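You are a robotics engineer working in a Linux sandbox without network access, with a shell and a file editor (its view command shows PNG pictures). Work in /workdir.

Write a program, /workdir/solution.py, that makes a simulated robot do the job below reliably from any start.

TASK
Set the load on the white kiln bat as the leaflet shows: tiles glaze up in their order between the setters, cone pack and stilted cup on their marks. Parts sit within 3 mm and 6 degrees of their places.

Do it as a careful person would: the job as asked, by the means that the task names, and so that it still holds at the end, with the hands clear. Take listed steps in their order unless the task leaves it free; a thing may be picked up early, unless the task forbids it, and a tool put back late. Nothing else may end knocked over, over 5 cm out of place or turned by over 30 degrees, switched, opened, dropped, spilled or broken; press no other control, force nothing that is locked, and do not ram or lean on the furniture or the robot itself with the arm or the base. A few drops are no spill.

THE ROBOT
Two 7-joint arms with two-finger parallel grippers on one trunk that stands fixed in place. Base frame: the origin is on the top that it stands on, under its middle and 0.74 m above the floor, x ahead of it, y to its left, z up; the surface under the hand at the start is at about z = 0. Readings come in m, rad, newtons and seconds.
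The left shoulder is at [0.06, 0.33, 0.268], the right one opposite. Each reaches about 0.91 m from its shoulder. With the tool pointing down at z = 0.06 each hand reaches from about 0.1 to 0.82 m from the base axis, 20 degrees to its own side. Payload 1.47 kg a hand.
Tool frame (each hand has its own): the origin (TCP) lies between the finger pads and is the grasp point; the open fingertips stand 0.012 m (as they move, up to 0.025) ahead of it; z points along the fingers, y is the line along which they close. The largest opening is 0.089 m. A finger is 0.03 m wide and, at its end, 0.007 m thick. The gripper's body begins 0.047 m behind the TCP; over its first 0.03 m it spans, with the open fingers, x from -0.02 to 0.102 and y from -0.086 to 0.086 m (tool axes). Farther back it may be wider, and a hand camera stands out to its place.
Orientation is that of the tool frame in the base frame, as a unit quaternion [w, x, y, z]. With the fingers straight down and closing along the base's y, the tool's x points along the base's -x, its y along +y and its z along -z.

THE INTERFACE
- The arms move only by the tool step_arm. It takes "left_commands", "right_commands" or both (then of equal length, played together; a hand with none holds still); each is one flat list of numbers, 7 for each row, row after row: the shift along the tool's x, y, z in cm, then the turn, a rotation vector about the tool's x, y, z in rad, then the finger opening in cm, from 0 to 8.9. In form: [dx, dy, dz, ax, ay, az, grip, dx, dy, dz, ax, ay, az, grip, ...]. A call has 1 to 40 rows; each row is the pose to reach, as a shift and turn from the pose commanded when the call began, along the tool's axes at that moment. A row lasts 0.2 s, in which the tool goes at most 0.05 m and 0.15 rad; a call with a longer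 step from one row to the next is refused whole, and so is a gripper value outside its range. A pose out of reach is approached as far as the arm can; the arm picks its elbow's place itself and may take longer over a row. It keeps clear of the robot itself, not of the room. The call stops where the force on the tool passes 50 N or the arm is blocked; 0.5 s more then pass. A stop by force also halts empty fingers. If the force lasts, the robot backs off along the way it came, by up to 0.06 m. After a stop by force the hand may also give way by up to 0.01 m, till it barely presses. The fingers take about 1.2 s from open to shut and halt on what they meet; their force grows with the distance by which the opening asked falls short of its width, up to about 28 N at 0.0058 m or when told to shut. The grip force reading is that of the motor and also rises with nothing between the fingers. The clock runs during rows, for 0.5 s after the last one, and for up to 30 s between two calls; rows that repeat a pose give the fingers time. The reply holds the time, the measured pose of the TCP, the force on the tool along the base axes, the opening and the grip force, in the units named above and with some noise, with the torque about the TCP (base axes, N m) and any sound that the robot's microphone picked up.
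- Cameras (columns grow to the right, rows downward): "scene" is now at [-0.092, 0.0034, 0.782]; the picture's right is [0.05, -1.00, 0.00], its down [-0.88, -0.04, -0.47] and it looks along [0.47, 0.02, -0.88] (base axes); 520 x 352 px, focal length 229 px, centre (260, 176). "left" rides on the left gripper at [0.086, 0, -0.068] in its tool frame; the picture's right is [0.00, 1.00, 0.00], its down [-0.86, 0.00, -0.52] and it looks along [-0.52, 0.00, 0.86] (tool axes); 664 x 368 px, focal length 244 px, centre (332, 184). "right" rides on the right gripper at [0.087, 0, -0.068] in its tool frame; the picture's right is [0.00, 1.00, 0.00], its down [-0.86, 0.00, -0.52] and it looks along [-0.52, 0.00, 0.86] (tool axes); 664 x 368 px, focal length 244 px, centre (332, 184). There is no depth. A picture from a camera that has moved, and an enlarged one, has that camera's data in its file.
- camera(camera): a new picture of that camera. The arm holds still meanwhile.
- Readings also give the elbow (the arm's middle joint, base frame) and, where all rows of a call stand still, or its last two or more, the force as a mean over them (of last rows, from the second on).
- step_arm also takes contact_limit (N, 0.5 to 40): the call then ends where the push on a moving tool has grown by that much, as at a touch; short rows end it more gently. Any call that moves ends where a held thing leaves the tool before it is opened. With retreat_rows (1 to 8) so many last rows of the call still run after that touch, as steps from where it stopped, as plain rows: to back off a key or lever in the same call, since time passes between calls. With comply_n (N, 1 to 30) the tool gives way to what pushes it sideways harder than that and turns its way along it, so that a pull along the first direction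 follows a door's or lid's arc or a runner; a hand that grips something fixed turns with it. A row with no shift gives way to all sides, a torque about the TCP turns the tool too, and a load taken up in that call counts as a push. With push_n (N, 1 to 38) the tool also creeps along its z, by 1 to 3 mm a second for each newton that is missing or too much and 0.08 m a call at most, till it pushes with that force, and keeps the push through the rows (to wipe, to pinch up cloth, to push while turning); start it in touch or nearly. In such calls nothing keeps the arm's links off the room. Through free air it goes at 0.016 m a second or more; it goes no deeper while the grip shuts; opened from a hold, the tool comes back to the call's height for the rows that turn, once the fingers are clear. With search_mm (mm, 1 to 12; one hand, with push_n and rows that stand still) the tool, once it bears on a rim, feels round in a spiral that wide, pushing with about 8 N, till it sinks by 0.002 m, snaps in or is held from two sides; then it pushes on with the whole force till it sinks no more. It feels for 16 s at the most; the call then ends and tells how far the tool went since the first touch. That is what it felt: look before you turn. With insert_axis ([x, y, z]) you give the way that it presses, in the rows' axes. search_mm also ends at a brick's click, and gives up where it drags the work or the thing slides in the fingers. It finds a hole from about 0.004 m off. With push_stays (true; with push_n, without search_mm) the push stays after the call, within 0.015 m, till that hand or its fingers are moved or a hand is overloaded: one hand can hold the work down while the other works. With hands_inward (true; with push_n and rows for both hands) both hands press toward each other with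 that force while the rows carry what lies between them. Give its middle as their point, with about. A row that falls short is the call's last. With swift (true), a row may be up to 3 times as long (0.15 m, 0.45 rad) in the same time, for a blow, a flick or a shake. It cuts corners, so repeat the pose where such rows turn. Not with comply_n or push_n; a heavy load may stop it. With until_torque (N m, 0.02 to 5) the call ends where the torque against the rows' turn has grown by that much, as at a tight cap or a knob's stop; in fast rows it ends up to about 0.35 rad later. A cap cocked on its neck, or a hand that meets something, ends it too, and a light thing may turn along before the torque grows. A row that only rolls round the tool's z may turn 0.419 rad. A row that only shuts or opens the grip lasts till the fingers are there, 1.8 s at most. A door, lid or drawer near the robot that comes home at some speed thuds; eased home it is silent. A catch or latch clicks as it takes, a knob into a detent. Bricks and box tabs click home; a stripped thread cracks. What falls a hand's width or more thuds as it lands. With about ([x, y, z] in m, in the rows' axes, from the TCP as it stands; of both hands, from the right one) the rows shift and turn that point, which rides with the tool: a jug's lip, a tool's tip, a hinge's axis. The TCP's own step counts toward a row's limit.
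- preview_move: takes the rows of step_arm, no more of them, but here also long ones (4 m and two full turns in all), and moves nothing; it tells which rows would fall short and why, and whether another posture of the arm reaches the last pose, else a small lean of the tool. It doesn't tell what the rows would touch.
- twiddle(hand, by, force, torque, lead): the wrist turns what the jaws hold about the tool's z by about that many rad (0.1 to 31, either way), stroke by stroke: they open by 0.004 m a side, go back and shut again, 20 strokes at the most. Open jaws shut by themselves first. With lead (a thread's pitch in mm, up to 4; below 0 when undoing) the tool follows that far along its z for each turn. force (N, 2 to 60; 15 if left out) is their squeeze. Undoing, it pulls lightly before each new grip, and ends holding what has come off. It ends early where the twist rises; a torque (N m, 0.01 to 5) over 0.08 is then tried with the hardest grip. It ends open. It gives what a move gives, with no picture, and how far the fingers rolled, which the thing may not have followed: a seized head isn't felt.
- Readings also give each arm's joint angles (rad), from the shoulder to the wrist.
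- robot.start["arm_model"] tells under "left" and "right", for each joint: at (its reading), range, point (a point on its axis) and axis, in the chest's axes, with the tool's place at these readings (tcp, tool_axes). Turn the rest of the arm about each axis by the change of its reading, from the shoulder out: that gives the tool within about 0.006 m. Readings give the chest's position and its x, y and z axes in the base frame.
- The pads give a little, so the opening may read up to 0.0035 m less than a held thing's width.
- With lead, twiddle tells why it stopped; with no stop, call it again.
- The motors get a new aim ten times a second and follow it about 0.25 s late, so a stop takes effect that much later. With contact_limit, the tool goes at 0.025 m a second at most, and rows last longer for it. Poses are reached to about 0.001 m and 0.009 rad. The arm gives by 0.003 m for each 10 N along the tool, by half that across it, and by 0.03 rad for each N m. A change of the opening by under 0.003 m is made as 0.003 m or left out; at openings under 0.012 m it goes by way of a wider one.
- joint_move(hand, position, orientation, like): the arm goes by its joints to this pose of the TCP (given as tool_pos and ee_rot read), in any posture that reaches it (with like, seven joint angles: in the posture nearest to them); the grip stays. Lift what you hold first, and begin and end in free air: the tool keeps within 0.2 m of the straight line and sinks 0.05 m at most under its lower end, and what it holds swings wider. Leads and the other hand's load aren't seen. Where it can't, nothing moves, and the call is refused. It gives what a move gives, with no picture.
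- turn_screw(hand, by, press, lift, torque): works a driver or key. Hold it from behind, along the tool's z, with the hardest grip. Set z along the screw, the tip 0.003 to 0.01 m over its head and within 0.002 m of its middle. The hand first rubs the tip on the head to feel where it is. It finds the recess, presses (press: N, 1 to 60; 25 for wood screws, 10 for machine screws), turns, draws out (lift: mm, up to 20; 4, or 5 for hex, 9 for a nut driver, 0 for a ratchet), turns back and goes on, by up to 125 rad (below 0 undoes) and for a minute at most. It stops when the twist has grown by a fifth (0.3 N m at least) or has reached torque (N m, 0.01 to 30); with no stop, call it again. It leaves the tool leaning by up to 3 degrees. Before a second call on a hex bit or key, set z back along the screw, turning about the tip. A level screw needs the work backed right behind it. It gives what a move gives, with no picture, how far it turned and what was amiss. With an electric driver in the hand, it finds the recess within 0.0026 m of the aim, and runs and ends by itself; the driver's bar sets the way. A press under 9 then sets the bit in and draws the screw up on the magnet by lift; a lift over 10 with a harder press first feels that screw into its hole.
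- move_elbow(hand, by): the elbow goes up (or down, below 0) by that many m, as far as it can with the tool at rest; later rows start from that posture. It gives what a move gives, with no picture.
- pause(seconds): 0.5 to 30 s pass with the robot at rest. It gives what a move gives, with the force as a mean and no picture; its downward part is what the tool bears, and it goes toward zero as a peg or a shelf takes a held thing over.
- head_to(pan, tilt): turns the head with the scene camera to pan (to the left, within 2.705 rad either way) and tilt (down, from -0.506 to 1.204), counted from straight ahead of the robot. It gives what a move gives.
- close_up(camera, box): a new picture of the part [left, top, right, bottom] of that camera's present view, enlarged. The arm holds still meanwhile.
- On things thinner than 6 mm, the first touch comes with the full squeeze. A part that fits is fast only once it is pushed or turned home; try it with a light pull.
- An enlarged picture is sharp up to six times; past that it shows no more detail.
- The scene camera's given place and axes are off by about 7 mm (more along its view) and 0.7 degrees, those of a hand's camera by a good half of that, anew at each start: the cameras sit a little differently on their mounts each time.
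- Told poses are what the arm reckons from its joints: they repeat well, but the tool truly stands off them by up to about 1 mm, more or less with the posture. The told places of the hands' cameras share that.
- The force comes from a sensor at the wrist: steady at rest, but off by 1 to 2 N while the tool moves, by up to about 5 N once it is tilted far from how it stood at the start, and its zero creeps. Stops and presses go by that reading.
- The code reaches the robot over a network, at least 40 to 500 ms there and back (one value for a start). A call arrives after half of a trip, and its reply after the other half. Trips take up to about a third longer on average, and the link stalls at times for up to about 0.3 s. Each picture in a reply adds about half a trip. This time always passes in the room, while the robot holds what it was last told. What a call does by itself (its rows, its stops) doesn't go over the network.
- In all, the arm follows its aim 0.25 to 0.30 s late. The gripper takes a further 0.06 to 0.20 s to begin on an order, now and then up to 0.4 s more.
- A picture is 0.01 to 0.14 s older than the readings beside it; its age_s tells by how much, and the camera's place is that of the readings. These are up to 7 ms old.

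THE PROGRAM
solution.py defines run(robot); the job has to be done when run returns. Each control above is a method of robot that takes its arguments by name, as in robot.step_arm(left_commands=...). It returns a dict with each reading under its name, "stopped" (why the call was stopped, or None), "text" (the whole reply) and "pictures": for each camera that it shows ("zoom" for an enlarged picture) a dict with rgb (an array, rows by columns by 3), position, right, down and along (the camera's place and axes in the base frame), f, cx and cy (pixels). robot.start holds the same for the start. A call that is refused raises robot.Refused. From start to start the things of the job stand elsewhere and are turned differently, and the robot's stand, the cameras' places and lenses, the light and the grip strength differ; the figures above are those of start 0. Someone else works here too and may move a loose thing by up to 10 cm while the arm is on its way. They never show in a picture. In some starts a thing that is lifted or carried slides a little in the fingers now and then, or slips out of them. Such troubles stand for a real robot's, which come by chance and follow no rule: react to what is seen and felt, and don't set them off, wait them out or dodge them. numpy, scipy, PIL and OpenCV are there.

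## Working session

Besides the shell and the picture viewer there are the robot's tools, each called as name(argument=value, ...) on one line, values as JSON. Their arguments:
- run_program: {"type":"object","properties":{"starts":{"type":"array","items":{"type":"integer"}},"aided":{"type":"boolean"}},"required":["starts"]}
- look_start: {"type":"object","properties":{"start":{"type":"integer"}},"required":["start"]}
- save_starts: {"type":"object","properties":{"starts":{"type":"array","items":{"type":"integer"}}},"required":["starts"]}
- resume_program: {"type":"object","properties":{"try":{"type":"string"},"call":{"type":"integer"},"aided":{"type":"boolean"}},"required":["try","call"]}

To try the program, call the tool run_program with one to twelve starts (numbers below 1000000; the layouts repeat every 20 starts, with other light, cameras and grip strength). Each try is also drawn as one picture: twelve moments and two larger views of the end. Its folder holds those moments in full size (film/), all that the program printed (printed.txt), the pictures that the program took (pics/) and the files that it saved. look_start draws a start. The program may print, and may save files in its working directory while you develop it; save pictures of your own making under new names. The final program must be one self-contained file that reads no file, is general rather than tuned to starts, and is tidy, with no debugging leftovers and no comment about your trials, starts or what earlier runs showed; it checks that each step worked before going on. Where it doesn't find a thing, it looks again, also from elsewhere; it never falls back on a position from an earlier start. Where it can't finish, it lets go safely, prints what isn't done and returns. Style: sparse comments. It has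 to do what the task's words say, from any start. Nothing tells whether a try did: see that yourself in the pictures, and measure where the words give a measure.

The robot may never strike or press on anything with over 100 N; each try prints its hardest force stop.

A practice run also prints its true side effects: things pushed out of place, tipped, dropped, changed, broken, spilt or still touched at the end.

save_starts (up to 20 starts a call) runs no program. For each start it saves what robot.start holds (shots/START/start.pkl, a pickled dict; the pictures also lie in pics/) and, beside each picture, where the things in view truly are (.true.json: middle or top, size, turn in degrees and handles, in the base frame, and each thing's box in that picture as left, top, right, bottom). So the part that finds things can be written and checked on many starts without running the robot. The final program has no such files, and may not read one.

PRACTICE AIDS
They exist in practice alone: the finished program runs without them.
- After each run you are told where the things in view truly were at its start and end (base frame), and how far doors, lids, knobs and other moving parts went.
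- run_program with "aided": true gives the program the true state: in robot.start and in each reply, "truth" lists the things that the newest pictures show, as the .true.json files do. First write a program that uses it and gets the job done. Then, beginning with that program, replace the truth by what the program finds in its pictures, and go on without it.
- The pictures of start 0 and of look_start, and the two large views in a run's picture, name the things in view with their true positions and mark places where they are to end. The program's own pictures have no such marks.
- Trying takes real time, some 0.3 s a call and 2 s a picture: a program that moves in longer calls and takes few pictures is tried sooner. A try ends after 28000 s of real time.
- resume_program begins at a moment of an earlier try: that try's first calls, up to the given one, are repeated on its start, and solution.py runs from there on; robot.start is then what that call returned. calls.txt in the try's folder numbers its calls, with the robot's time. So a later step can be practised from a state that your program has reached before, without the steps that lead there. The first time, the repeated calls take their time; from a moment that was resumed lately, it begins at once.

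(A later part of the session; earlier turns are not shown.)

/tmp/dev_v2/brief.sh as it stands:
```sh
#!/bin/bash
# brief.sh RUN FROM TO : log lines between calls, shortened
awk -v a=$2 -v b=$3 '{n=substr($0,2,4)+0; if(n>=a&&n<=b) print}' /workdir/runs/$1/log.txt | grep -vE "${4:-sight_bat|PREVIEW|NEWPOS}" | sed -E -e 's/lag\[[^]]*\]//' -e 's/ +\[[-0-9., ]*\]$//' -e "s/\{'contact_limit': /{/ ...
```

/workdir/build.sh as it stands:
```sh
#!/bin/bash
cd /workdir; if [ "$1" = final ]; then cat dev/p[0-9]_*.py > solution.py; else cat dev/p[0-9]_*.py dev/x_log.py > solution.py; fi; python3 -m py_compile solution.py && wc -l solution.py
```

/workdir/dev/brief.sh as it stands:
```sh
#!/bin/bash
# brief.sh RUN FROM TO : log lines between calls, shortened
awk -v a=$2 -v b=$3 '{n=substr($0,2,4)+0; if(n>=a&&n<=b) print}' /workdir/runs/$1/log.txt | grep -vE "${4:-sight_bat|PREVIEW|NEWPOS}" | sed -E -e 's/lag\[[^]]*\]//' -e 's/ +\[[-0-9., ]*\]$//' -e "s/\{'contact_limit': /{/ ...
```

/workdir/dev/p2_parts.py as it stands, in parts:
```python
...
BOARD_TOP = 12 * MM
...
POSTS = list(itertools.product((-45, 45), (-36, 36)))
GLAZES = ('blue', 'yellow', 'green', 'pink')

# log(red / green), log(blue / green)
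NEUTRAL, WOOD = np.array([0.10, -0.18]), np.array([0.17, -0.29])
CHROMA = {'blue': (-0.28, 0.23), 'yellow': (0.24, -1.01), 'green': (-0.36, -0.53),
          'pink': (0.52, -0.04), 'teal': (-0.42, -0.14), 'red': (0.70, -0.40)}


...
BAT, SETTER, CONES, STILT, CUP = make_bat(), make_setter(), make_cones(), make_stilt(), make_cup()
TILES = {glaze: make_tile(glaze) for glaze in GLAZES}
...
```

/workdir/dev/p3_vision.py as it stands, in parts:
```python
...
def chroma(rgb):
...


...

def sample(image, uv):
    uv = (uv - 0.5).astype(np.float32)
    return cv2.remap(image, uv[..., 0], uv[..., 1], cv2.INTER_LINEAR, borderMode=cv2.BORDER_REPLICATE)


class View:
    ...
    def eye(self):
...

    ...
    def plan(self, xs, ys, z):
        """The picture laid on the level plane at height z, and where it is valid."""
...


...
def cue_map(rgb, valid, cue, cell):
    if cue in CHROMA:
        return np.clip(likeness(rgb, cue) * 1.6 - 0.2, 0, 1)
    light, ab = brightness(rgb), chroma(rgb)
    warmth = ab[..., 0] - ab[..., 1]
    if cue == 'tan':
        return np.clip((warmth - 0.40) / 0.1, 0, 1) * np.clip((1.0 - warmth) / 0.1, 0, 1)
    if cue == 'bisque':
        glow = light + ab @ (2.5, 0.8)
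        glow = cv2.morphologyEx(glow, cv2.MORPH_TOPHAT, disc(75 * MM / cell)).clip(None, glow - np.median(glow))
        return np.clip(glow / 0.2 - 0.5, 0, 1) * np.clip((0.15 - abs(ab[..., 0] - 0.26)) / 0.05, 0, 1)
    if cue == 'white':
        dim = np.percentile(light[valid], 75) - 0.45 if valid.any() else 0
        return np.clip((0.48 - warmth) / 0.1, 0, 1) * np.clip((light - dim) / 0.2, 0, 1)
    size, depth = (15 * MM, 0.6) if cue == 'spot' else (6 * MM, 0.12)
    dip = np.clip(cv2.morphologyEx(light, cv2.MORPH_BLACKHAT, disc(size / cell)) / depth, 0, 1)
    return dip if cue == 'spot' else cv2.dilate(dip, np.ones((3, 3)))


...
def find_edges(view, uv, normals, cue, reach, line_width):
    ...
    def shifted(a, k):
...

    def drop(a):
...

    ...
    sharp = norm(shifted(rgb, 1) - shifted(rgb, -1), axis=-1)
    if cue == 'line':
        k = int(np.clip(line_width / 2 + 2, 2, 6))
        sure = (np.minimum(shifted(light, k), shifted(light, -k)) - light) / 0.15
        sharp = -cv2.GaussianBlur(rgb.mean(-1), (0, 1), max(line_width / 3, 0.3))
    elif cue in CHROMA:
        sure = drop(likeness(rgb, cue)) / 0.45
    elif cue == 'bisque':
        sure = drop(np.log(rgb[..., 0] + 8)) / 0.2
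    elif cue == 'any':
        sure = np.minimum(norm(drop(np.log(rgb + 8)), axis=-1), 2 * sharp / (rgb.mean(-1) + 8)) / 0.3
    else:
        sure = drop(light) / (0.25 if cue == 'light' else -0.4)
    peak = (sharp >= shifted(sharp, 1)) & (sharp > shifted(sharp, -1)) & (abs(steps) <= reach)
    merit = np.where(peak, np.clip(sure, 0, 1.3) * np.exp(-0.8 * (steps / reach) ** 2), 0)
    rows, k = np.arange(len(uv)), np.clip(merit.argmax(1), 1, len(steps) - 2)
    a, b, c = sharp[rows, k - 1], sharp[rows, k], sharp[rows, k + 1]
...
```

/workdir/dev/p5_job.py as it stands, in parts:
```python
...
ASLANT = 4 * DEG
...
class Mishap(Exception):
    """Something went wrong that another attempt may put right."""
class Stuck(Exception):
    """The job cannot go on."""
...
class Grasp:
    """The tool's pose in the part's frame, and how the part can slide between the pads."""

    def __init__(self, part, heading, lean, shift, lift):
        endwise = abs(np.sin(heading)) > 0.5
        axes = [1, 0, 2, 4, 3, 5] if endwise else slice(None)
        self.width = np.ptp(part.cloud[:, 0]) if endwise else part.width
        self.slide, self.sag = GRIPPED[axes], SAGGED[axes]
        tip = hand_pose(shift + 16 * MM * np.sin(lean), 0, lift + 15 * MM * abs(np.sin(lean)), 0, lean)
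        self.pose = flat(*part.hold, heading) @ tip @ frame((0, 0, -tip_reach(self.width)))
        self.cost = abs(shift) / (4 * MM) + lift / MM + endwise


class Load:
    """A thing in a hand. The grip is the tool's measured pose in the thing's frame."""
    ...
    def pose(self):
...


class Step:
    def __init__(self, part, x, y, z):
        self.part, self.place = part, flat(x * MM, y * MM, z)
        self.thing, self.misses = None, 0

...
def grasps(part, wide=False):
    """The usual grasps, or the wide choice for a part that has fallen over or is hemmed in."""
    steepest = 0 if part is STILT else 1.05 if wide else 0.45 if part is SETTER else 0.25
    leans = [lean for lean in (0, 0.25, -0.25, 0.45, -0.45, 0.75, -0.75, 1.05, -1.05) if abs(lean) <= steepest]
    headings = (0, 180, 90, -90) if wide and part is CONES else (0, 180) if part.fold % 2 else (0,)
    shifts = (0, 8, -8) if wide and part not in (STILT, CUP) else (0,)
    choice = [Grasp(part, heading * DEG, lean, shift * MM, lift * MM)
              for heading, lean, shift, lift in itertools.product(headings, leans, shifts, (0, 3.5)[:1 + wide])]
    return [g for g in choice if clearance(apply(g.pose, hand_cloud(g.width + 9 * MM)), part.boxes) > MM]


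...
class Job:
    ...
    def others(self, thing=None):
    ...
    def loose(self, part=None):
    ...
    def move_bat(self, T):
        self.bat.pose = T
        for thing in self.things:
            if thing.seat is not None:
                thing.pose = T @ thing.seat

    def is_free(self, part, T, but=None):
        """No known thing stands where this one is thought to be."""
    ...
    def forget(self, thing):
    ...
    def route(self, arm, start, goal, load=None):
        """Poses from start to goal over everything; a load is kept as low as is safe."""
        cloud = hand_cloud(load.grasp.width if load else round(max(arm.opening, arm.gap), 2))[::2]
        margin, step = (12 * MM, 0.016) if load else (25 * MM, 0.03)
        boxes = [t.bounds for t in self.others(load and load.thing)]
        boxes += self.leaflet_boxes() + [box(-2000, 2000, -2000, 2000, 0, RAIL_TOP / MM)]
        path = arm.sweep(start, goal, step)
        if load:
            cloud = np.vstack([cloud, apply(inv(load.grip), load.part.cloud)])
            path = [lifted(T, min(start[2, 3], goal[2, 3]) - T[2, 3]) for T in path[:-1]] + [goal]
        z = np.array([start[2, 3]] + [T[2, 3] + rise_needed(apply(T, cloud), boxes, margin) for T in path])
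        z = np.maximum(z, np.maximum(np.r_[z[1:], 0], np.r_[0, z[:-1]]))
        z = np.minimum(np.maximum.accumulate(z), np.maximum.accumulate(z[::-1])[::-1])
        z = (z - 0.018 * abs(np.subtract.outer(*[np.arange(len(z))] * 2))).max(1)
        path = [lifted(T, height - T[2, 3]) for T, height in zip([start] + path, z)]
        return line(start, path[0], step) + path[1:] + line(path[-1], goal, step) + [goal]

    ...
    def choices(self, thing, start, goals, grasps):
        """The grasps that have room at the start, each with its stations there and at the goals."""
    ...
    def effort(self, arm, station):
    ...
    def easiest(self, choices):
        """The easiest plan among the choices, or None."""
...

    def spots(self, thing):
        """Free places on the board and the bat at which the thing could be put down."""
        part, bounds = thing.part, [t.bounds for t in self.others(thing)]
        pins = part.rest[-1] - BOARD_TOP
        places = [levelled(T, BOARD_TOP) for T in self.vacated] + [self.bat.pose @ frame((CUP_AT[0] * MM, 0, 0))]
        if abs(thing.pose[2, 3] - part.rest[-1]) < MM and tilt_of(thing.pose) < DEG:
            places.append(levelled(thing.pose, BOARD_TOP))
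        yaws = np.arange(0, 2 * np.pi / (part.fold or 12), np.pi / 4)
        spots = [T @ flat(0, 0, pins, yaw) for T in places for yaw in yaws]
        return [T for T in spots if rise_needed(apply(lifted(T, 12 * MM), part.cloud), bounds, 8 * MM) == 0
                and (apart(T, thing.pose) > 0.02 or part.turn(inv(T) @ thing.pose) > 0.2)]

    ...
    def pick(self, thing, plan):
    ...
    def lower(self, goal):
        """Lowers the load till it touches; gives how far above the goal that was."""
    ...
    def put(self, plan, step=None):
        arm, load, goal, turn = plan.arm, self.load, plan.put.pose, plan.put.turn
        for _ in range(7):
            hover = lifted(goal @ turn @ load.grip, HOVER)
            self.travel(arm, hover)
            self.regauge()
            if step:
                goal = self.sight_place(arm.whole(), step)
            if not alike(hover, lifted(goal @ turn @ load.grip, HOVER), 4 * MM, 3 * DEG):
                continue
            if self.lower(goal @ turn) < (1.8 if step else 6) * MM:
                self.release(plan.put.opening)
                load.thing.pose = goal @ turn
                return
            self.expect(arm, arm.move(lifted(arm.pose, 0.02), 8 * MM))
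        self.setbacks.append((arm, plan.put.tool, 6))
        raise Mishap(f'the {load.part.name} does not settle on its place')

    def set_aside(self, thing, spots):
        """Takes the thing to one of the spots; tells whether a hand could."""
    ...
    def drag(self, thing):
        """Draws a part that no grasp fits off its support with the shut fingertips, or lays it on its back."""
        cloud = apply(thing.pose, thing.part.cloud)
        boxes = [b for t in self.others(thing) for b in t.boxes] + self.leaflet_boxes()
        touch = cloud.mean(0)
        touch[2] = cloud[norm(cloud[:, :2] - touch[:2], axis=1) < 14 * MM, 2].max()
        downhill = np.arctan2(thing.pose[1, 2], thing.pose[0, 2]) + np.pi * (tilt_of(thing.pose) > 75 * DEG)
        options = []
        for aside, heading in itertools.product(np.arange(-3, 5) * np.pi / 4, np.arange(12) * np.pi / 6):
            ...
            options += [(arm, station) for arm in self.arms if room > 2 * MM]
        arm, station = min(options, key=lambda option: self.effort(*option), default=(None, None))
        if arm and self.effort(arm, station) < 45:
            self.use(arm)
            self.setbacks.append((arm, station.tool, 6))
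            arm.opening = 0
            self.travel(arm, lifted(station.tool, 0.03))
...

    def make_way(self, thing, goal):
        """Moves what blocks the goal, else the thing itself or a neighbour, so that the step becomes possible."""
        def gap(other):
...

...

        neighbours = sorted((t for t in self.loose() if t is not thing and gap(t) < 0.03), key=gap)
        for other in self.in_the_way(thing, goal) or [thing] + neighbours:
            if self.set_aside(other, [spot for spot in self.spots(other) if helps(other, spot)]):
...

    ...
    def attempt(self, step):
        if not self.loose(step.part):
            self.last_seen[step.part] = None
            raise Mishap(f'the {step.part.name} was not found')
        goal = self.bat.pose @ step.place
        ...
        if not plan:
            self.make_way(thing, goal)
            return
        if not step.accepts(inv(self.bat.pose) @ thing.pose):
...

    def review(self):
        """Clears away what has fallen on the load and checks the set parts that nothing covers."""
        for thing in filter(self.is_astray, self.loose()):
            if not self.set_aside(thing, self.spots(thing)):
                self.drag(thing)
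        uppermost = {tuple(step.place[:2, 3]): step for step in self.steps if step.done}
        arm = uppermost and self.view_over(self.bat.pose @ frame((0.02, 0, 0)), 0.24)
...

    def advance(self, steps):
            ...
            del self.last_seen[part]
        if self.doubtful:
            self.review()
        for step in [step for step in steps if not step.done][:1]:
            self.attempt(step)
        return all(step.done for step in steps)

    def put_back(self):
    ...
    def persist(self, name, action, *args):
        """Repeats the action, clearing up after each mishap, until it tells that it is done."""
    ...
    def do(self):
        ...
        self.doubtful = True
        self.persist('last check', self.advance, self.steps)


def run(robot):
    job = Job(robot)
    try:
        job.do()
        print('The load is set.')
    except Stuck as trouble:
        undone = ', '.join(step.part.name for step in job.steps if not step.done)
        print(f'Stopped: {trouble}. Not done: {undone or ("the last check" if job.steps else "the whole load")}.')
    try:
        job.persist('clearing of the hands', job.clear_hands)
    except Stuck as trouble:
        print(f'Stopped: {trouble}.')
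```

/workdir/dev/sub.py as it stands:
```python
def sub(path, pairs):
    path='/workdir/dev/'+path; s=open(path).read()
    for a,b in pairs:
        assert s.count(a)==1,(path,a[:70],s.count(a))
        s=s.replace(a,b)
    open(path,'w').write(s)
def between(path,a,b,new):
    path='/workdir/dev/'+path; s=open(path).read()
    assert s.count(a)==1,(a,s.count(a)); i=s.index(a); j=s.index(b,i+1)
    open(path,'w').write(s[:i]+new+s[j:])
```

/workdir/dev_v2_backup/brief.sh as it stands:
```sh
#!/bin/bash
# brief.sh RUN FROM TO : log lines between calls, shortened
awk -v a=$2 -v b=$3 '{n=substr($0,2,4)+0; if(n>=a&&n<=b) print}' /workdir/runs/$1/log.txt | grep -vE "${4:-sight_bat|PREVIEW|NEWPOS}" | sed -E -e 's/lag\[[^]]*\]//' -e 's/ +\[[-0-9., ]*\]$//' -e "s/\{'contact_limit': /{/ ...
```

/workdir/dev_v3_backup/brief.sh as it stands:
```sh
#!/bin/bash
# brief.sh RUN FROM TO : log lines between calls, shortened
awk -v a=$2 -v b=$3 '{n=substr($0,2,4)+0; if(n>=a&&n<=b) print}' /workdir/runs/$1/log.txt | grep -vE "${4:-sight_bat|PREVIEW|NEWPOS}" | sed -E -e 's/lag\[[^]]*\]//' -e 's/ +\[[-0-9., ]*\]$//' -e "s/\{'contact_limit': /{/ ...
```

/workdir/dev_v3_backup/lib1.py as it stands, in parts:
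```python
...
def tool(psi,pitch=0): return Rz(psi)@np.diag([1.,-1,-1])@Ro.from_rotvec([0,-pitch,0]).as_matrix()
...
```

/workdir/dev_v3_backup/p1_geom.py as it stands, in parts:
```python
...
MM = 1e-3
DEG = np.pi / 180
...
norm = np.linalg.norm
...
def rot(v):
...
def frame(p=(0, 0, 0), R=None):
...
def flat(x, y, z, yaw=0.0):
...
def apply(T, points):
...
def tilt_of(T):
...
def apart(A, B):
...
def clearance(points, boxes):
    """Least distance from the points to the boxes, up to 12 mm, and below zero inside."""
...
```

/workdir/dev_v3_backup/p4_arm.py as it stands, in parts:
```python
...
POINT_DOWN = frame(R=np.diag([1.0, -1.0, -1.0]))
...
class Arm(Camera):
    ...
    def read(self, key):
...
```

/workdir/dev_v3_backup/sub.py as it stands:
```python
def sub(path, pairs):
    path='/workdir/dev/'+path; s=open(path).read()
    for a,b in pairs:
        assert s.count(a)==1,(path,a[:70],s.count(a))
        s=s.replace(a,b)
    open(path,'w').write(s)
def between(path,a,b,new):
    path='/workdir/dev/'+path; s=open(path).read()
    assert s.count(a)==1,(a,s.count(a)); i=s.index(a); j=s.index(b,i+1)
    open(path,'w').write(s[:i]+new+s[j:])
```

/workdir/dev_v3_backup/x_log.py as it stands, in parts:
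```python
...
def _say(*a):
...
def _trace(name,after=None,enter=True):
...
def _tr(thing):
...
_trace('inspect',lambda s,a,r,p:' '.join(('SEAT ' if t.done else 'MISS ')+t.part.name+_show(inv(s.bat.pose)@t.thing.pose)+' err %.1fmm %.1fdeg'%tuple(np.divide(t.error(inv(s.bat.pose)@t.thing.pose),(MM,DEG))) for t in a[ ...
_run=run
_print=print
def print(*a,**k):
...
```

View /tmp/a.png

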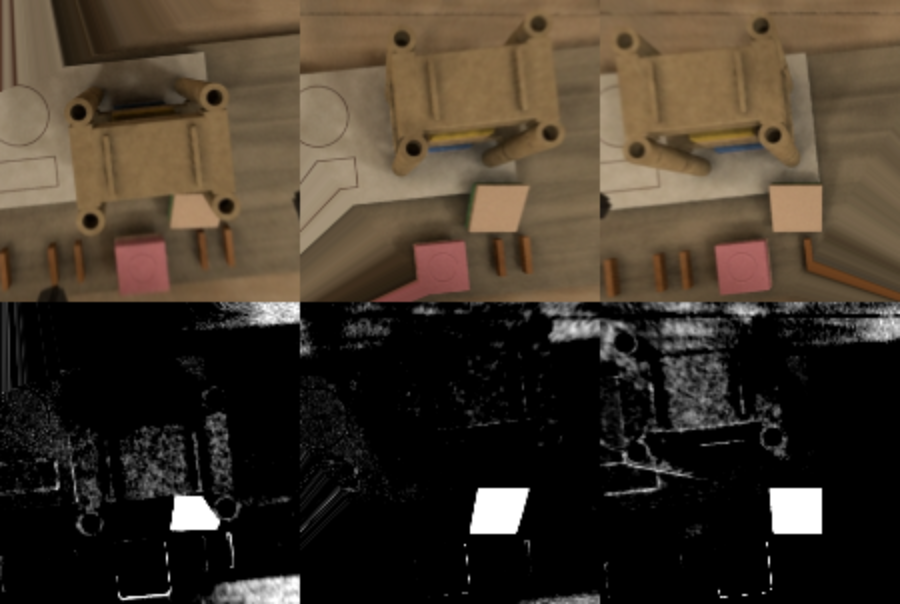

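```bash
cd /workdir/dev; python3 - <<'E'
from sub import *
sub('p2_parts.py',[
("NEUTRAL, WOOD = np.array([0.10, -0.18]), np.array([0.17, -0.29])","NEUTRAL, WOOD, BISQUE = np.array([(0.10, -0.18), (0.17, -0.29), (0.24, -0.28)])"),
("""GLAZES = ('blue', 'yellow', 'green', 'pink')
""","""GLAZES = ('blue', 'yellow', 'green', 'pink')

# How a tile can stand on a spot.
FACE_UP = np.eye(4)
ON_EDGE = frame((-6 * MM, 0, 25 * MM), rot((0, np.pi / 2, 0)))
FACE_DOWN = frame((0, 0, 12 * MM), rot((0, np.pi, 0)))
""")])
sub('p3_vision.py',[
("""def sample(image, uv):""","""def unglazed(rgb):
    return np.clip((0.2 - norm(chroma(rgb) - BISQUE, axis=-1)) / 0.07, 0, 1)


def sample(image, uv):"""),
(" * np.clip((0.15 - abs(ab[..., 0] - 0.26)) / 0.05, 0, 1)"," * unglazed(rgb)"),
("sure = drop(np.log(rgb[..., 0] + 8)) / 0.2","sure = drop(np.log(rgb[..., 0] + 8)) / 0.2 * unglazed(shifted(rgb, -3))")])
sub('p5_job.py',[
("def __init__(self, part, heading, lean, shift, lift):","def __init__(self, part, side, heading, lean, shift, lift):"),
("self.pose = flat(*part.hold, heading) @ tip","self.pose = side @ flat(*part.hold, heading) @ tip"),
("""    choice = [Grasp(part, heading * DEG, lean, shift * MM, lift * MM)
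              for heading, lean, shift, lift in itertools.product(headings, leans, shifts, (0, 3.5)[:1 + wide])]
""","""    sides = (FACE_UP, FACE_DOWN) if wide and part.underside else (FACE_UP,)
    choice = [Grasp(part, side, heading * DEG, lean, shift * MM, lift * MM) for side, heading, lean, shift, lift
              in itertools.product(sides, headings, leans, shifts, (0, 3.5) if wide else (0,))]
"""),
("self.thing, self.misses = None, 0","self.thing, self.misses, self.searches = None, 0, 0"),
("margin, step = (12 * MM, 0.016) if load else (25 * MM, 0.03)","margin, step = (9 * MM + load.part.height / 4, 0.016) if load else (25 * MM, 0.03)"),
("    def spots(self, thing):","    def spots(self, thing, stance=FACE_UP):"),
("""        yaws = np.arange(0, 2 * np.pi / (part.fold or 12), np.pi / 4)
        spots = [T @ flat(0, 0, pins, yaw) for T in places for yaw in yaws]
""","""        yaws = np.arange(0, 2 * np.pi / (1 if stance is ON_EDGE else part.fold or 12), np.pi / 4)
        spots = [T @ flat(0, 0, pins, yaw) @ stance for T in places for yaw in yaws]
"""),
("""        thing.pose = T
        self.load = Load(thing, plan)
""","""        thing.pose, thing.seat = T, None
        self.load = Load(thing, plan)
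"""),
("""        arm, load, goal, turn = plan.arm, self.load, plan.put.pose, plan.put.turn
""","""        arm, load, goal, turn = plan.arm, self.load, plan.put.pose, plan.put.turn
        slacks = iter([1.8 * MM] * 2 if step else [])
"""),
("if self.lower(goal @ turn) < (1.8 if step else 6) * MM:","if self.lower(goal @ turn) < next(slacks, 5 * MM):"),
("""        arm, station = min(options, key=lambda option: self.effort(*option), default=(None, None))
        if arm and self.effort(arm, station) < 45:
""","""        arm, station = min(options, key=lambda option: self.effort(*option), default=(None, None))
        would_topple = thing.part in (CONES, CUP) and tilt_of(thing.pose) < ASLANT
        if arm and self.effort(arm, station) < 45 and not would_topple:
"""),
("""    def make_way(self, thing, goal):
""","""    def right(self, thing):
        \"\"\"Takes a fallen thing to a free spot; a tile that lies face down is first stood on its edge.\"\"\"
        stances = (FACE_UP, ON_EDGE, FACE_DOWN) if thing.part.underside else (FACE_UP,)
        if not any(self.set_aside(thing, self.spots(thing, stance)) for stance in stances):
            self.drag(thing)

    def make_way(self, step, goal):
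"""),
("""        neighbours = sorted((t for t in self.loose() if t is not thing and gap(t) < 0.03), key=gap)
""","""        thing, later = step.thing, [s.thing for s in self.steps[self.steps.index(step):] if s.done]
        neighbours = sorted((t for t in self.loose() + later[-1:] if t is not thing and gap(t) < 0.03), key=gap)
"""),
("""            self.last_seen[step.part] = None
""","""            step.searches += 1
            if step.searches > 2:
                raise Stuck(f'the {step.part.name} is nowhere to be seen')
            self.last_seen[step.part] = None
"""),
("self.make_way(thing, goal)\n","self.make_way(step, goal)\n"),
("""        \"\"\"Clears away what has fallen on the load and checks the set parts that nothing covers.\"\"\"
        for thing in filter(self.is_astray, self.loose()):
            if not self.set_aside(thing, self.spots(thing)):
                self.drag(thing)
""","""        \"\"\"Checks the set parts that nothing covers.\"\"\"
"""),
("""        if self.doubtful:
            self.review()
""","""        if self.doubtful:
            for thing in filter(self.is_astray, self.loose()):
                self.right(thing)
                return False
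            self.review()
"""),
])
between('p5_job.py',"def run(robot):","    except Stuck as trouble:\n        print(f'Stopped: {trouble}.')","""def run(robot):
    job = Job(robot)
    for task in (job.do, job.finish):
        try:
            task()
        except Exception as trouble:
            print(f'Stopped: {trouble}.')
    undone = [step.part.name for step in job.steps if not step.done] if job.steps else ['the whole load']
    if job.doubtful:
        undone.append('the last check')
    print(f'Not done: {", ".join(undone)}.' if undone else 'The load is set.')
@@""")
s=open('p5_job.py').read(); s=s[:s.index('@@')]
s=s.replace("""        self.persist('last check', self.advance, self.steps)
""","""        self.persist('last check', self.advance, self.steps)

    def finish(self):
        self.persist('clearing of the hands', self.clear_hands)
""")
open('p5_job.py','w').write(s)
sub('x_log.py',[("_run=run\n","""_do=Job.do
def _d(s):
    try: _do(s)
    except Stuck: raise
    except Exception: print(traceback.format_exc()[-420:]); raise
Job.do=_d
_trace('right')
_run=run
""")])
E
python3 t21.py; tail -30 p5_job.py
```

```text
021_start1 576 ['(328.6,129.0,30.1) yaw -90.0 tilt 165.0', '(328.0,129.0,34.9) yaw -90.0 tilt 150.0', '(326.5,131.3,30.1) yaw -80.0 tilt 165.0']
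   (326.4,131.3,33.4) yaw -90.4 tilt 156.4 0.98 [324.07 130.95  27.92] [[0.324, 0.13, 0.028]] 4.8 2.5
021_start17 576 ['(357.0,103.8,30.1) yaw -140.0 tilt 165.0', '(356.8,102.0,30.1) yaw 130.0 tilt 165.0', '(358.0,105.0,24.0) yaw -140.0 tilt 180.0']
   (356.5,103.3,29.2) yaw -143.1 tilt 170.6 0.93 [357.2  103.99  23.24] [[0.357, 0.104, 0.023]] 4.7 2.5
021_start18 576 ['(363.0,199.0,24.0) yaw 20.0 tilt 180.0', '(363.0,199.0,24.0) yaw 110.0 tilt 180.0', '(363.0,199.0,24.0) yaw 110.0 tilt 180.0']
   (361.9,198.9,29.8) yaw -76.3 tilt 169.2 0.97 [361.56 197.82  23.86] [[0.362, 0.197, 0.023]] 4.7 2.4
                print(f'At the {name}: {mishap}.')
                tidy = False
        raise Stuck(f'gave up on the {name}')

    def do(self):
        self.persist('start', self.clear_hands)
        self.steps = steps_for(self.find_bat_and_leaflet())
        for arm in self.arms:
            self.persist(f'{arm.name} camera', self.calibrate, arm)
        self.persist('survey', self.survey)
        for count, step in enumerate(self.steps, 1):
            self.persist(step.part.name, self.advance, self.steps[:count])
        self.doubtful = True
        self.persist('last check', self.advance, self.steps)

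    def finish(self):
        self.persist('clearing of the hands', self.clear_hands)


def run(robot):
    job = Job(robot)
    for task in (job.do, job.finish):
        try:
            task()
        except Exception as trouble:
            print(f'Stopped: {trouble}.')
    undone = [step.part.name for step in job.steps if not step.done] if job.steps else ['the whole load']
    if job.doubtful:
        undone.append('the last check')
    print(f'Not done: {", ".join(undone)}.' if undone else 'The load is set.')
```

```bash
cd /workdir/dev; cat t9.py
```

```text
exec(open('/workdir/dev/dbg.py').read())
class R: pass
def job(s):
    r=R(); r.start=pickle.load(open(f'shots/{s}/start.pkl','rb')); j=Job(r)
    for a in j.arms: a.parked=True
    for t in json.load(open(f'shots/{s}/pics/000_scene.true.json'))['things']:
        p,T=truepose(t)
        if p is BAT: j.bat=Thing(p,T)
        elif p: j.things.append(Thing(p,T))
        elif 'leaflet' in t['name']: j.leaflet=flat(*t['centre'][:2],0,(t['yaw']+90)*DEG)@frame((-.0965,0,0))
    j.steps=steps_for(GLAZES); return j
if __name__=='__main__':
  for p in (TILES['blue'],SETTER,CONES,STILT,CUP): print(p.name,len(grasps(p)),len(grasps(p,True)))
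  for s in range(20):
    j=job(s); out=[]; t0=time.time()
    for st in j.steps:
        g=j.bat.pose@st.place; th=min(j.loose(st.part),key=lambda t:apart(t.pose,g)); plan=lambda T:j.easiest(j.choices(th,T,[g],grasps(th.part))); p=plan(th.pose)
        if not p:
            q=j.easiest(j.choices(th,th.pose,[T for T in j.spots(th) if plan(T)],grasps(th.part,True))); out.append(f'DETOUR {show(q.put.pose)}'); th.pose=q.put.pose; p=plan(th.pose)
        out.append(f"{st.part.name[:3]}:{p.arm.name[0]}{p.cost:.0f}"+('L' if tilt_of(p.grasp.pose@POINT_DOWN)>.1 else '')+('n' if min(p.pick.opening,p.put.opening)<st.part.width+.01 else ''))
        if st.part not in TILES.values(): j.vacated.append(th.pose)
        th.seat=st.place; th.pose=g; st.thing=th
    print(s,' '.join(out),round(time.time()-t0,1))
```

```bash
cd /workdir; cat > dev/t22.py <<'E'
import sys; __name__='x'
exec(open('/workdir/dev/t9.py').read())
from multiprocessing import Pool
def one(s):
    rng=np.random.default_rng(s); j=job(s); out=[]
    for k,st in enumerate(j.steps[:7]):
        g=j.bat.pose@st.place; th=min(j.loose(st.part),key=lambda t:apart(t.pose,g))
        if k in (4,6):
            src=th.pose; t0=time.time()
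            for _ in range(200):
                a=rng.uniform(.2,.9); P=(1-a)*src[:3,3]+a*g[:3,3]+rng.normal(0,.02,3)
                T=flat(P[0],P[1],BOARD_TOP+3*MM,rng.uniform(0,7))@FACE_DOWN
                if clearance(apply(T,th.part.cloud),[b for t in j.others(th) for b in t.boxes])>0: break
            th.pose=T; o=f'{st.part.name[:2]}:'
            for r in range(5):
                for n,stance in (('up',FACE_UP),('edge',ON_EDGE),('down',FACE_DOWN)):
                    p=j.easiest(j.choices(th,th.pose,j.spots(th,stance),grasps(th.part,True)))
                    if p: break
                if not p: o+=' DRAG'; break
                o+=f" {n}{p.arm.name[0]}{p.cost:.0f}({tilt_of(p.pick.tool@POINT_DOWN)/DEG:.0f},{tilt_of(p.put.tool@POINT_DOWN)/DEG:.0f})"; th.pose=p.put.pose
                if n=='up': break
            out.append(o+f' {time.time()-t0:.0f}s')
        if st.part not in TILES.values(): j.vacated.append(th.pose)
        th.seat=st.place; th.pose=g; st.thing=th
    return f'{s} '+' | '.join(out)
with Pool(4) as p:
    for l in p.imap(one,range(20)): print(l,flush=True)
E
nproc; OMP_NUM_THREADS=1 python3 dev/t22.py
```

```text
2Traceback (most recent call last):
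  File "/workdir/dev/t22.py", line 27, in <module>
    for l in p.imap(one,range(20)): print(l,flush=True)
             ~~~~~~^^^^^^^^^^^^^^^
    raise value
    put(task)
    ~~~^^^^^^
    self._send_bytes(_ForkingPickler.dumps(obj))
                     ~~~~~~~~~~~~~~~~~~~~~^^^^^
    cls(buf, protocol).dump(obj)
    ~~~~~~~~~~~~~~~~~~~~~~~^^^^^
_pickle.PicklingError: Can't pickle <function one at 0x7f50550272e0>: import of module 'x' failed
```

```bash
cd /workdir; sed -i -e 's/^with Pool(4) as p:/if 1:/' -e 's/p.imap(one,range(20))/map(one,range(int(sys.argv[1]),20,2))/' dev/t22.py; (OMP_NUM_THREADS=1 python3 dev/t22.py 0 > /tmp/o0 2>&1 & OMP_NUM_THREADS=1 python3 dev/t22.py 1 > /tmp/o1 2>&1; wait); cat /tmp/o0 /tmp/o1 | sort -n
```

```text
0 gr: edger29(60,30) upl16(30,60) 3s | pi: downl4(0,0) edgel15(60,30) upl16(30,60) 8s
1 gr: edgel16(60,30) upl17(30,60) 3s | pi: downl2(0,0) edgel15(60,30) edgel9(30,30) upl17(30,60) 13s
2 gr: edgel16(60,30) upl17(30,60) 3s | pi: downl2(0,0) edger16(60,30) edger8(30,30) upl16(30,60) 12s
3 gr: edgel16(60,30) upl16(30,60) 2s | pi: edgel24(60,30) upl16(30,60) 4s
4 gr: edgel15(60,30) upl16(30,60) 3s | pi: downl4(0,0) edgel16(60,30) upl17(30,60) 9s
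5 gr: edger22(60,30) edger9(30,30) edger9(30,30) edgel9(30,30) upl17(30,60) 7s | pi: edgel24(60,30) edgel8(30,30) upr18(30,60) 7s
6 gr: downl1(0,0) edgel16(60,30) edgel9(30,30) upl17(30,60) 9s | pi: edgel16(60,30) upl17(30,60) 4s
7 gr: edgel16(60,30) edgel9(30,30) upl22(30,60) 4s | pi: edger17(60,30) upl16(30,60) 4s
8 gr: downl4(0,0) edgel16(60,30) upl16(30,60) 7s | pi: downr1(0,0) edgel16(60,30) edgel8(30,30) upl16(30,60) 12s
9 gr: downl4(0,0) edgel16(60,30) upl17(30,60) 7s | pi: edgel22(60,30) upl17(30,60) 5s
10 gr: edger19(60,30) upl16(30,60) 3s | pi: downr1(0,0) edger16(60,30) upl16(30,60) 10s
11 gr: edgel22(60,30) edgel9(30,30) upl17(30,60) 4s | pi: downl4(0,0) edgel16(60,30) edgel9(30,30) upl17(30,60) 11s
12 gr: edgel17(60,30) upl16(30,60) 3s | pi: edgel16(60,30) upl17(30,60) 4s
13 gr: downl5(0,0) edgel15(60,30) upl17(30,60) 7s | pi: edgel25(60,30) upl17(30,60) 4s
14 gr: edgel24(60,30) upr16(30,60) 4s | pi: edgel16(60,30) upl17(30,60) 4s
15 gr: edger20(60,30) upl16(30,60) 3s | pi: downl7(14,14) edgel16(60,30) edgel9(30,30) upl17(30,60) 11s
16 gr: edgel17(60,30) upl19(30,60) 3s | pi: edger28(60,30) upr17(30,60) 5s
17 gr: edgel18(60,30) upl17(30,60) 3s | pi: edgel16(60,30) upl16(30,60) 4s
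18 gr: downl16(14,14) edgel15(60,30) upr18(30,60) 7s | pi: edgel17(60,30) edger9(30,30) edgel8(30,30) upl17(30,60) 7s
19 gr: downl2(0,0) edgel16(60,30) edgel8(30,30) upl16(30,60) 8s | pi: edger16(60,30) upl16(30,60) 4s
```

```bash
cd /workdir/dev; python3 - <<'E'
from sub import *
between('p5_job.py',"    def right(self, thing):","    def make_way",'''    def right(self, thing):
        """Takes a fallen thing to a free spot; a tile that lies face down is first stood on its edge."""
        upright = self.spots(thing)
        if self.set_aside(thing, upright):
            return
        if thing.part.underside:
            on_edge = [spot for spot in self.spots(thing, ON_EDGE)
                       if self.easiest(self.choices(thing, spot, upright, grasps(thing.part, True)))]
            if self.set_aside(thing, on_edge) or self.set_aside(thing, self.spots(thing, FACE_DOWN)):
                return
        self.drag(thing)

''')
E
cat > x_flip.py <<'E'

# ---- development only: lays tiles face down on purpose
_FL=set(); _att=Job.attempt
def _a(s,step):
    if step.part is CONES: raise Stuck('test over')
    if step.part in (TILES['yellow'],TILES['pink']) and step.part not in _FL:
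        _FL.add(step.part); th=s.loose(step.part)[0]; _say('FLIPPING')
        ok=[T for T in s.spots(th,ON_EDGE) if s.easiest(s.choices(th,T,s.spots(th,FACE_DOWN)[::2],grasps(th.part,True)))]
        if s.set_aside(th,ok) and s.set_aside(th,s.spots(th,FACE_DOWN)):
            _say('FLIPPED',_tr(th)); s.forget(th); raise Mishap('flipped')
        s.doubtful=True; raise Mishap('not flipped')
    return _att(s,step)
Job.attempt=_a
E
cd ..; cat dev/p[0-9]_*.py dev/x_log.py dev/x_flip.py > solution.py; python3 -m py_compile solution.py
```

```text
(no output)
```

run_program(starts=[3], aided=true)

```text
start 3: the program ran to its end; ended at 732 s after 351 calls; force stops 0; side effects: none; picture: runs/022_start3/film.png
truly, at the start (base frame, m): test kiln bat middle [0.301, 0.021, 0.022], turned -91.0 degrees; blue unfired tile middle [0.439, -0.101, 0.026], turned -91.0 degrees; tile setter middle [0.289, 0.261, 0.035], turned -87.0 degrees; yellow unfired tile middle [0.441, -0.021, 0.026], turned -91.0 degrees; tile setter middle [0.429, 0.31, 0.035], turned 24.0 degrees; green unfired tile middle [0.443, 0.139, 0.026], turned -91.0 degrees; tile setter middle [0.282, -0.218, 0.035], turned -86.0 degrees; pink unfired tile middle [0.442, 0.059, 0.026], turned -91.0 degrees; witness cone pack middle [0.443, -0.171, 0.041], turned -78.0 degrees; three point stilt middle [0.379, -0.185, 0.02], turned -91.0 degrees; teal unfired cup middle [0.424, -0.271, 0.036], turned -91.0 degrees; kiln load leaflet middle [0.625, 0.018, 0.133], turned -92.0 degrees; kiln load ware board middle [0.353, 0.02, 0.01], turned -91.0 degrees; teal t-shirt middle [0.318, -0.465, 0.035], its own corners (two of the hem, then the upper outer ends) [[0.238, -0.459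, 0.002], [0.317, -0.439, 0.001], [0.336, -0.563, 0.001], [0.258, -0.391, 0.003]], the middle of its top edge [0.411, -0.517, 0.002], 18% lying open; blue towel middle [0.377, 0.491, 0.019], its own corners [[0.434, 0.573, 0.001], [0.484, 0.426, 0.002], [0.388, 0.416, 0.029], [0.263, 0.531, 0.001]], 25% lying open
truly, at the end (base frame, m): test kiln bat middle [0.301, 0.021, 0.022], turned -91.0 degrees; blue unfired tile middle [0.302, 0.076, 0.034], turned -91.0 degrees; tile setter middle [0.302, 0.076, 0.045], turned -91.0 degrees; yellow unfired tile middle [0.303, 0.076, 0.07], turned 89.0 degrees; tile setter middle [0.302, 0.077, 0.081], turned -91.0 degrees; green unfired tile middle [0.302, 0.076, 0.106], turned -91.0 degrees; tile setter middle [0.302, 0.076, 0.117], turned -91.0 degrees; pink unfired tile middle [0.302, 0.077, 0.142], turned -1.0 degrees; witness cone pack middle [0.443, -0.171, 0.041], turned -78.0 degrees; three point stilt middle [0.379, -0.185, 0.02], turned -91.0 degrees; teal unfired cup middle [0.424, -0.271, 0.036], turned -91.0 degrees; teal t-shirt middle [0.318, -0.465, 0.035], its own corners (two of the hem, then the upper outer ends) [[0.238, -0.459, 0.002], [0.317, -0.439, 0.001], [0.336, -0.563, 0.001], [0.258, -0.391, 0.003]], the middle of its top edge [0.411, -0.517, 0.002], 18% lying open; blue towel middle [0.377, 0.491, 0.019], its own corners [[0.434, 0.573, 0.001], [0.484, 0.426, 0.002], [0.388, 0.416, 0.029], [0.263, 0.531, 0.001]], 25% lying open; folded teal t-shirt middle [0.155, -0.718, 0.031], turned -89.0 degrees; folded teal t-shirt middle [0.164, -0.713, 0.01], turned -91.0 degrees
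At the yellow tile: the yellow tile is not where it was.
At the green tile: the green tile slipped out of the fingers.
At the setter: the setter slipped out of the fingers.
At the pink tile: not flipped.
At the pink tile: the pink tile slipped out of the fingers.
Stopped: test over.
Not done: cone pack, stilt, cup.
calls 351 sim 732s real 393s
```

```bash
cd /workdir; grep -n -E "FLIP" runs/022_start3/log.txt; a=$(grep -m1 FLIPPING runs/022_start3/log.txt | cut -c2-4); dev/brief.sh 022_start3 $a $((a+62)) "sight_bat" 190
```

```text
73:[ 62  134.3] FLIPPING
302:[249  507.5] FLIPPING
62 < measure  setter(303.1,76.3,28.0 y-91.2)q1.00,0.18,0.26,1.00 TRUE[302, 76, 45] y-91.0 t0 
62 < inspect  SEAT setter(-54.8,0.1,-0.0 y-0.3) err 0.3mm 0.3deg 
62 FLIPPING
62 > set_aside yellow tile(441.4,-20.9,20.0 y-0.7) [11 items]
62 > approach yellow tile(441.4,-20.9,20.0 y-0.7) [11 items]
64 l 15r->(441.5,-15.1,106.3 y-90.7 t60.2)  gap66.5 
66 < measure  yellow tile(441.6,-20.2,20.0 y-0.9)q0.99,0.99,0.51,0.49 TRUE[441, -21, 26] y-91.0 t0 
66 < approach plan(left c14.9 G(-5.7,0.0,26.3 y0.0 t60.2) o66,66 (441.7,-14.4,46.3 y-90.9 t60.2)->(286.4,-60.5,58.7 y-135.9 t29.8))  cpu1.0
67 l 17r->(441.7,-14.4,46.3 y-90.9 t60.2)  gap66.5  {5}
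68 l 2r->(441.5,-14.6,46.3 y-90.4 t60.0)  gap50.0    
70 l 6r->(441.5,-14.6,66.4 y-90.3 t59.9)  gap50.0    
70 < pick  q0.81,0.93 grip[-0.1, 0.2, -0.1, 0.3, -0.3, -0.1] bias[-0.1, 0.0, 0.7, 0.0, 0.3, 0.0] 
71 l 25r->(286.2,-60.6,93.5 y-135.6 t30.1)  gap50.0 
72 < regauge  q0.91,0.90 free[-0.1, -0.2, -0.7, 0.0, 0.2, 0.0] used[-0.1, -0.2, -1.4, 0.0, 0.0, -0.0](306.1,-41.5,87.4 y38.9 t89.7) TRUE[301, -46, 87] y30.0 t90 
73 l 8r->(285.4,-61.6,70.4 y-135.6 t30.1)  gap50.0  {4}  
74 l 12r->(285.4,-61.6,52.4 y-135.6 t30.1)  gap50.0  {3} STOP row 9 (left hand): the force on the tool changed by as much as was asked; the c
74 < lower 0.0004  
75 l 2r->(285.3,-61.4,58.8 y-136.0 t30.1)  gap66.1    
76 l 9r->(285.3,-61.4,118.7 y-136.0 t30.1)  gap66.1    
77 < measure  yellow tile(305.1,-42.6,53.8 y55.4 t89.6)q0.99 TRUE[300, -47, 53] y-127.0 t90 
77 < set_aside True  cpu1.2
77 > set_aside yellow tile(305.1,-42.6,53.8 y55.4 t89.6) [4 items]
77 > approach yellow tile(305.1,-42.6,53.8 y55.4 t89.6) [4 items]
78 PREVIEW left hand would fall short: row 9, 10, 11, 12, 13, 14, 15, 16, 17, 18, 19, 20, 21, 22, 23, 24, 25, 26, 27, 28, 29, 30, 31, 32, 33, 34, 35, 36, 37, 38, 39, 40 (row 9: joint 7 at it
79 l 33r->(350.7,574.8,320.0 y-51.6)  gap66.1 
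81 r 27r->(315.3,-32.6,119.6 y44.5 t29.4)  gap66.1 
83 ! measure Mishap('the yellow tile is not where it was')
83 ! approach Mishap('the yellow tile is not where it was')
83 ! set_aside Mishap('the yellow tile is not where it was')
83 > recover
84 r 2r->(315.2,-32.2,118.9 y44.6 t29.3)  gap80.1    
85 r 9r->(315.3,-32.3,179.0 y44.6 t29.3)  gap80.1    
85 > find_again yellow tile (305.1,-42.6,53.8 y55.4 t89.6)
85 > retrace yellow tile (305.1,-42.6,53.8 y55.4 t89.6)
86 r 27r->(310.3,-51.2,170.0 y-59.3)  gap88.9 
88 r 21r->(311.6,-35.0,170.0 y49.5)  gap88.9 
90 r 21r->(295.9,-38.9,170.0 y158.4)  gap88.9 
91 TRI 3 views (282.4,-64.1,70.8 y44.6 t1.1) 0.25
91 TRI 3 views (304.6,-43.1,52.5 y-46.0 t89.6) 0.75
91 TRI 3 views (256.8,-79.1,28.0 y-0.8 t1.0) 0.52
91 < retrace True yellow tile(304.6,-43.1,52.5 y-46.0 t89.6) TRUE[300, -47, 53] y-127.0 t90 cpu11.1
91 > right yellow tile(304.6,-43.1,52.5 y-46.0 t89.6)
91 > set_aside yellow tile(304.6,-43.1,52.5 y-46.0 t89.6) [4 items]
91 > approach yellow tile(304.6,-43.1,52.5 y-46.0 t89.6) [4 items]
92 r 26r->(350.7,-574.8,320.0 y51.6)  gap88.9 
94 l 33r->(285.7,-61.4,118.4 y-136.1 t29.4)  gap66.1 
96 < measure  yellow tile(304.8,-42.6,53.4 y-45.6 t89.8)q0.99 TRUE[300, -47, 53] y-127.0 t90 
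96 < approach plan(left c15.8 G(-5.7,0.0,26.3 y0.0 t60.2) o66,66 (286.1,-60.9,59.3 y-135.6 t29.6)->(296.8,-50.4,54.3 y44.1 t60.2))  
97 l 17r->(286.1,-60.9,59.3 y-135.6 t29.6)  gap66.1  {5}
98 l 2r->(285.6,-61.4,59.5 y-135.6 t29.6)  gap50.0    
100 l 6r->(285.6,-61.4,79.6 y-135.6 t29.6)  gap50.0    
100 < pick  q0.89,0.87 grip[0.3, 0.4, -1.2, 0.1, 0.9, 0.3] bias[-0.0, -0.0, -0.0, -0.0, 0.0, -0.0] 
102 l 46r->(296.5,-51.1,90.3 y43.9 t61.0)  gap50.0 
103 < regauge  q0.85,0.53 free[1.1, -0.7, 0.4, 0.0, -0.8, -0.1] used[1.1, -0.7, 0.4, 0.0, -0.8, -0.1](302.4,-46.4,63.3 y43.9 t1.4) TRUE[301, -47, 70] y44.0 t1 
104 l 8r->(295.5,-51.1,67.0 y44.0 t60.2)  gap50.0  {4}  
105 l 13r->(295.5,-51.1,49.0 y44.0 t60.2)  gap50.0  {3} STOP row 10 (left hand): the force on the tool changed by as much as was asked; the
105 < lower -0.0001  
106 l 2r->(295.5,-50.9,54.9 y44.1 t59.7)  gap66.1    
107 l 8r->(295.5,-50.9,114.9 y44.1 t59.7)  gap66.1    
108 < measure  yellow tile(300.9,-46.3,28.0 y44.1)q0.94,0.51,0.94,0.94 TRUE[300, -46, 34] y44.0 t0 
108 < set_aside True  
108 > review
110 l 45r->(293.5,-4.1,240.0 y-145.3)  gap88.9 
112 < measure  setter(302.9,75.5,28.0 y-91.3)q0.98,0.37,0.28,0.95 TRUE[302, 76, 45] y-91.0 t0 
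112 < inspect  SEAT setter(-54.7,0.1,-0.0 y-0.3) err 0.4mm 0.3deg 
112 > attempt yellow tile step
112 > approach yellow tile(300.9,-46.3,28.0 y44.1) [(302.8,75.8,64.0 y-91.0)]
114 l 12r->(300.9,-46.3,112.6 y-135.9)  gap66.1    
116 < measure  yellow tile(300.2,-46.8,28.0 y44.2)q0.99,0.52,0.97,0.97 TRUE[300, -46, 34] y44.0 t0 
116 < approach plan(left c0.3 G(0.0,0.0,24.6 y0.0) o66,66 (300.2,-46.8,52.6 y-135.8)->(302.8,75.8,88.6 y-91.0))  
117 l 17r->(300.2,-46.8,52.6 y-135.8)  gap66.1  {5}
118 l 2r->(300.6,-46.7,52.4 y-135.8 t0.3)  gap50.0    
120 l 6r->(300.6,-46.7,72.5 y-135.8 t0.3)  gap50.0    
120 < pick  q0.87,0.88 grip[0.5, 0.8, 0.1, -0.2, -0.2, 0.1] bias[0.9, 0.2, 0.8, 0.0, -0.8, -0.0] 
121 l 12r->(302.0,76.2,123.5 y-91.0 t0.3)  gap50.0    
122 < regauge  q0.95,0.94 free[1.0, 0.1, 0.5, -0.0, -0.3, 0.0] used[-0.0, -0.1, -0.3, -0.0, 0.0, 0.0](302.8,76.3,98.5 y-90.9 t0.3) TRUE[302, 76, 105] y89.0 t0 
123 < sight_place (302.8,76.1,64.0 y-91.0) q0.95 
124 l 8r->(302.1,76.5,100.8 y-91.1 t0.3)  gap50.0  {4}  
```

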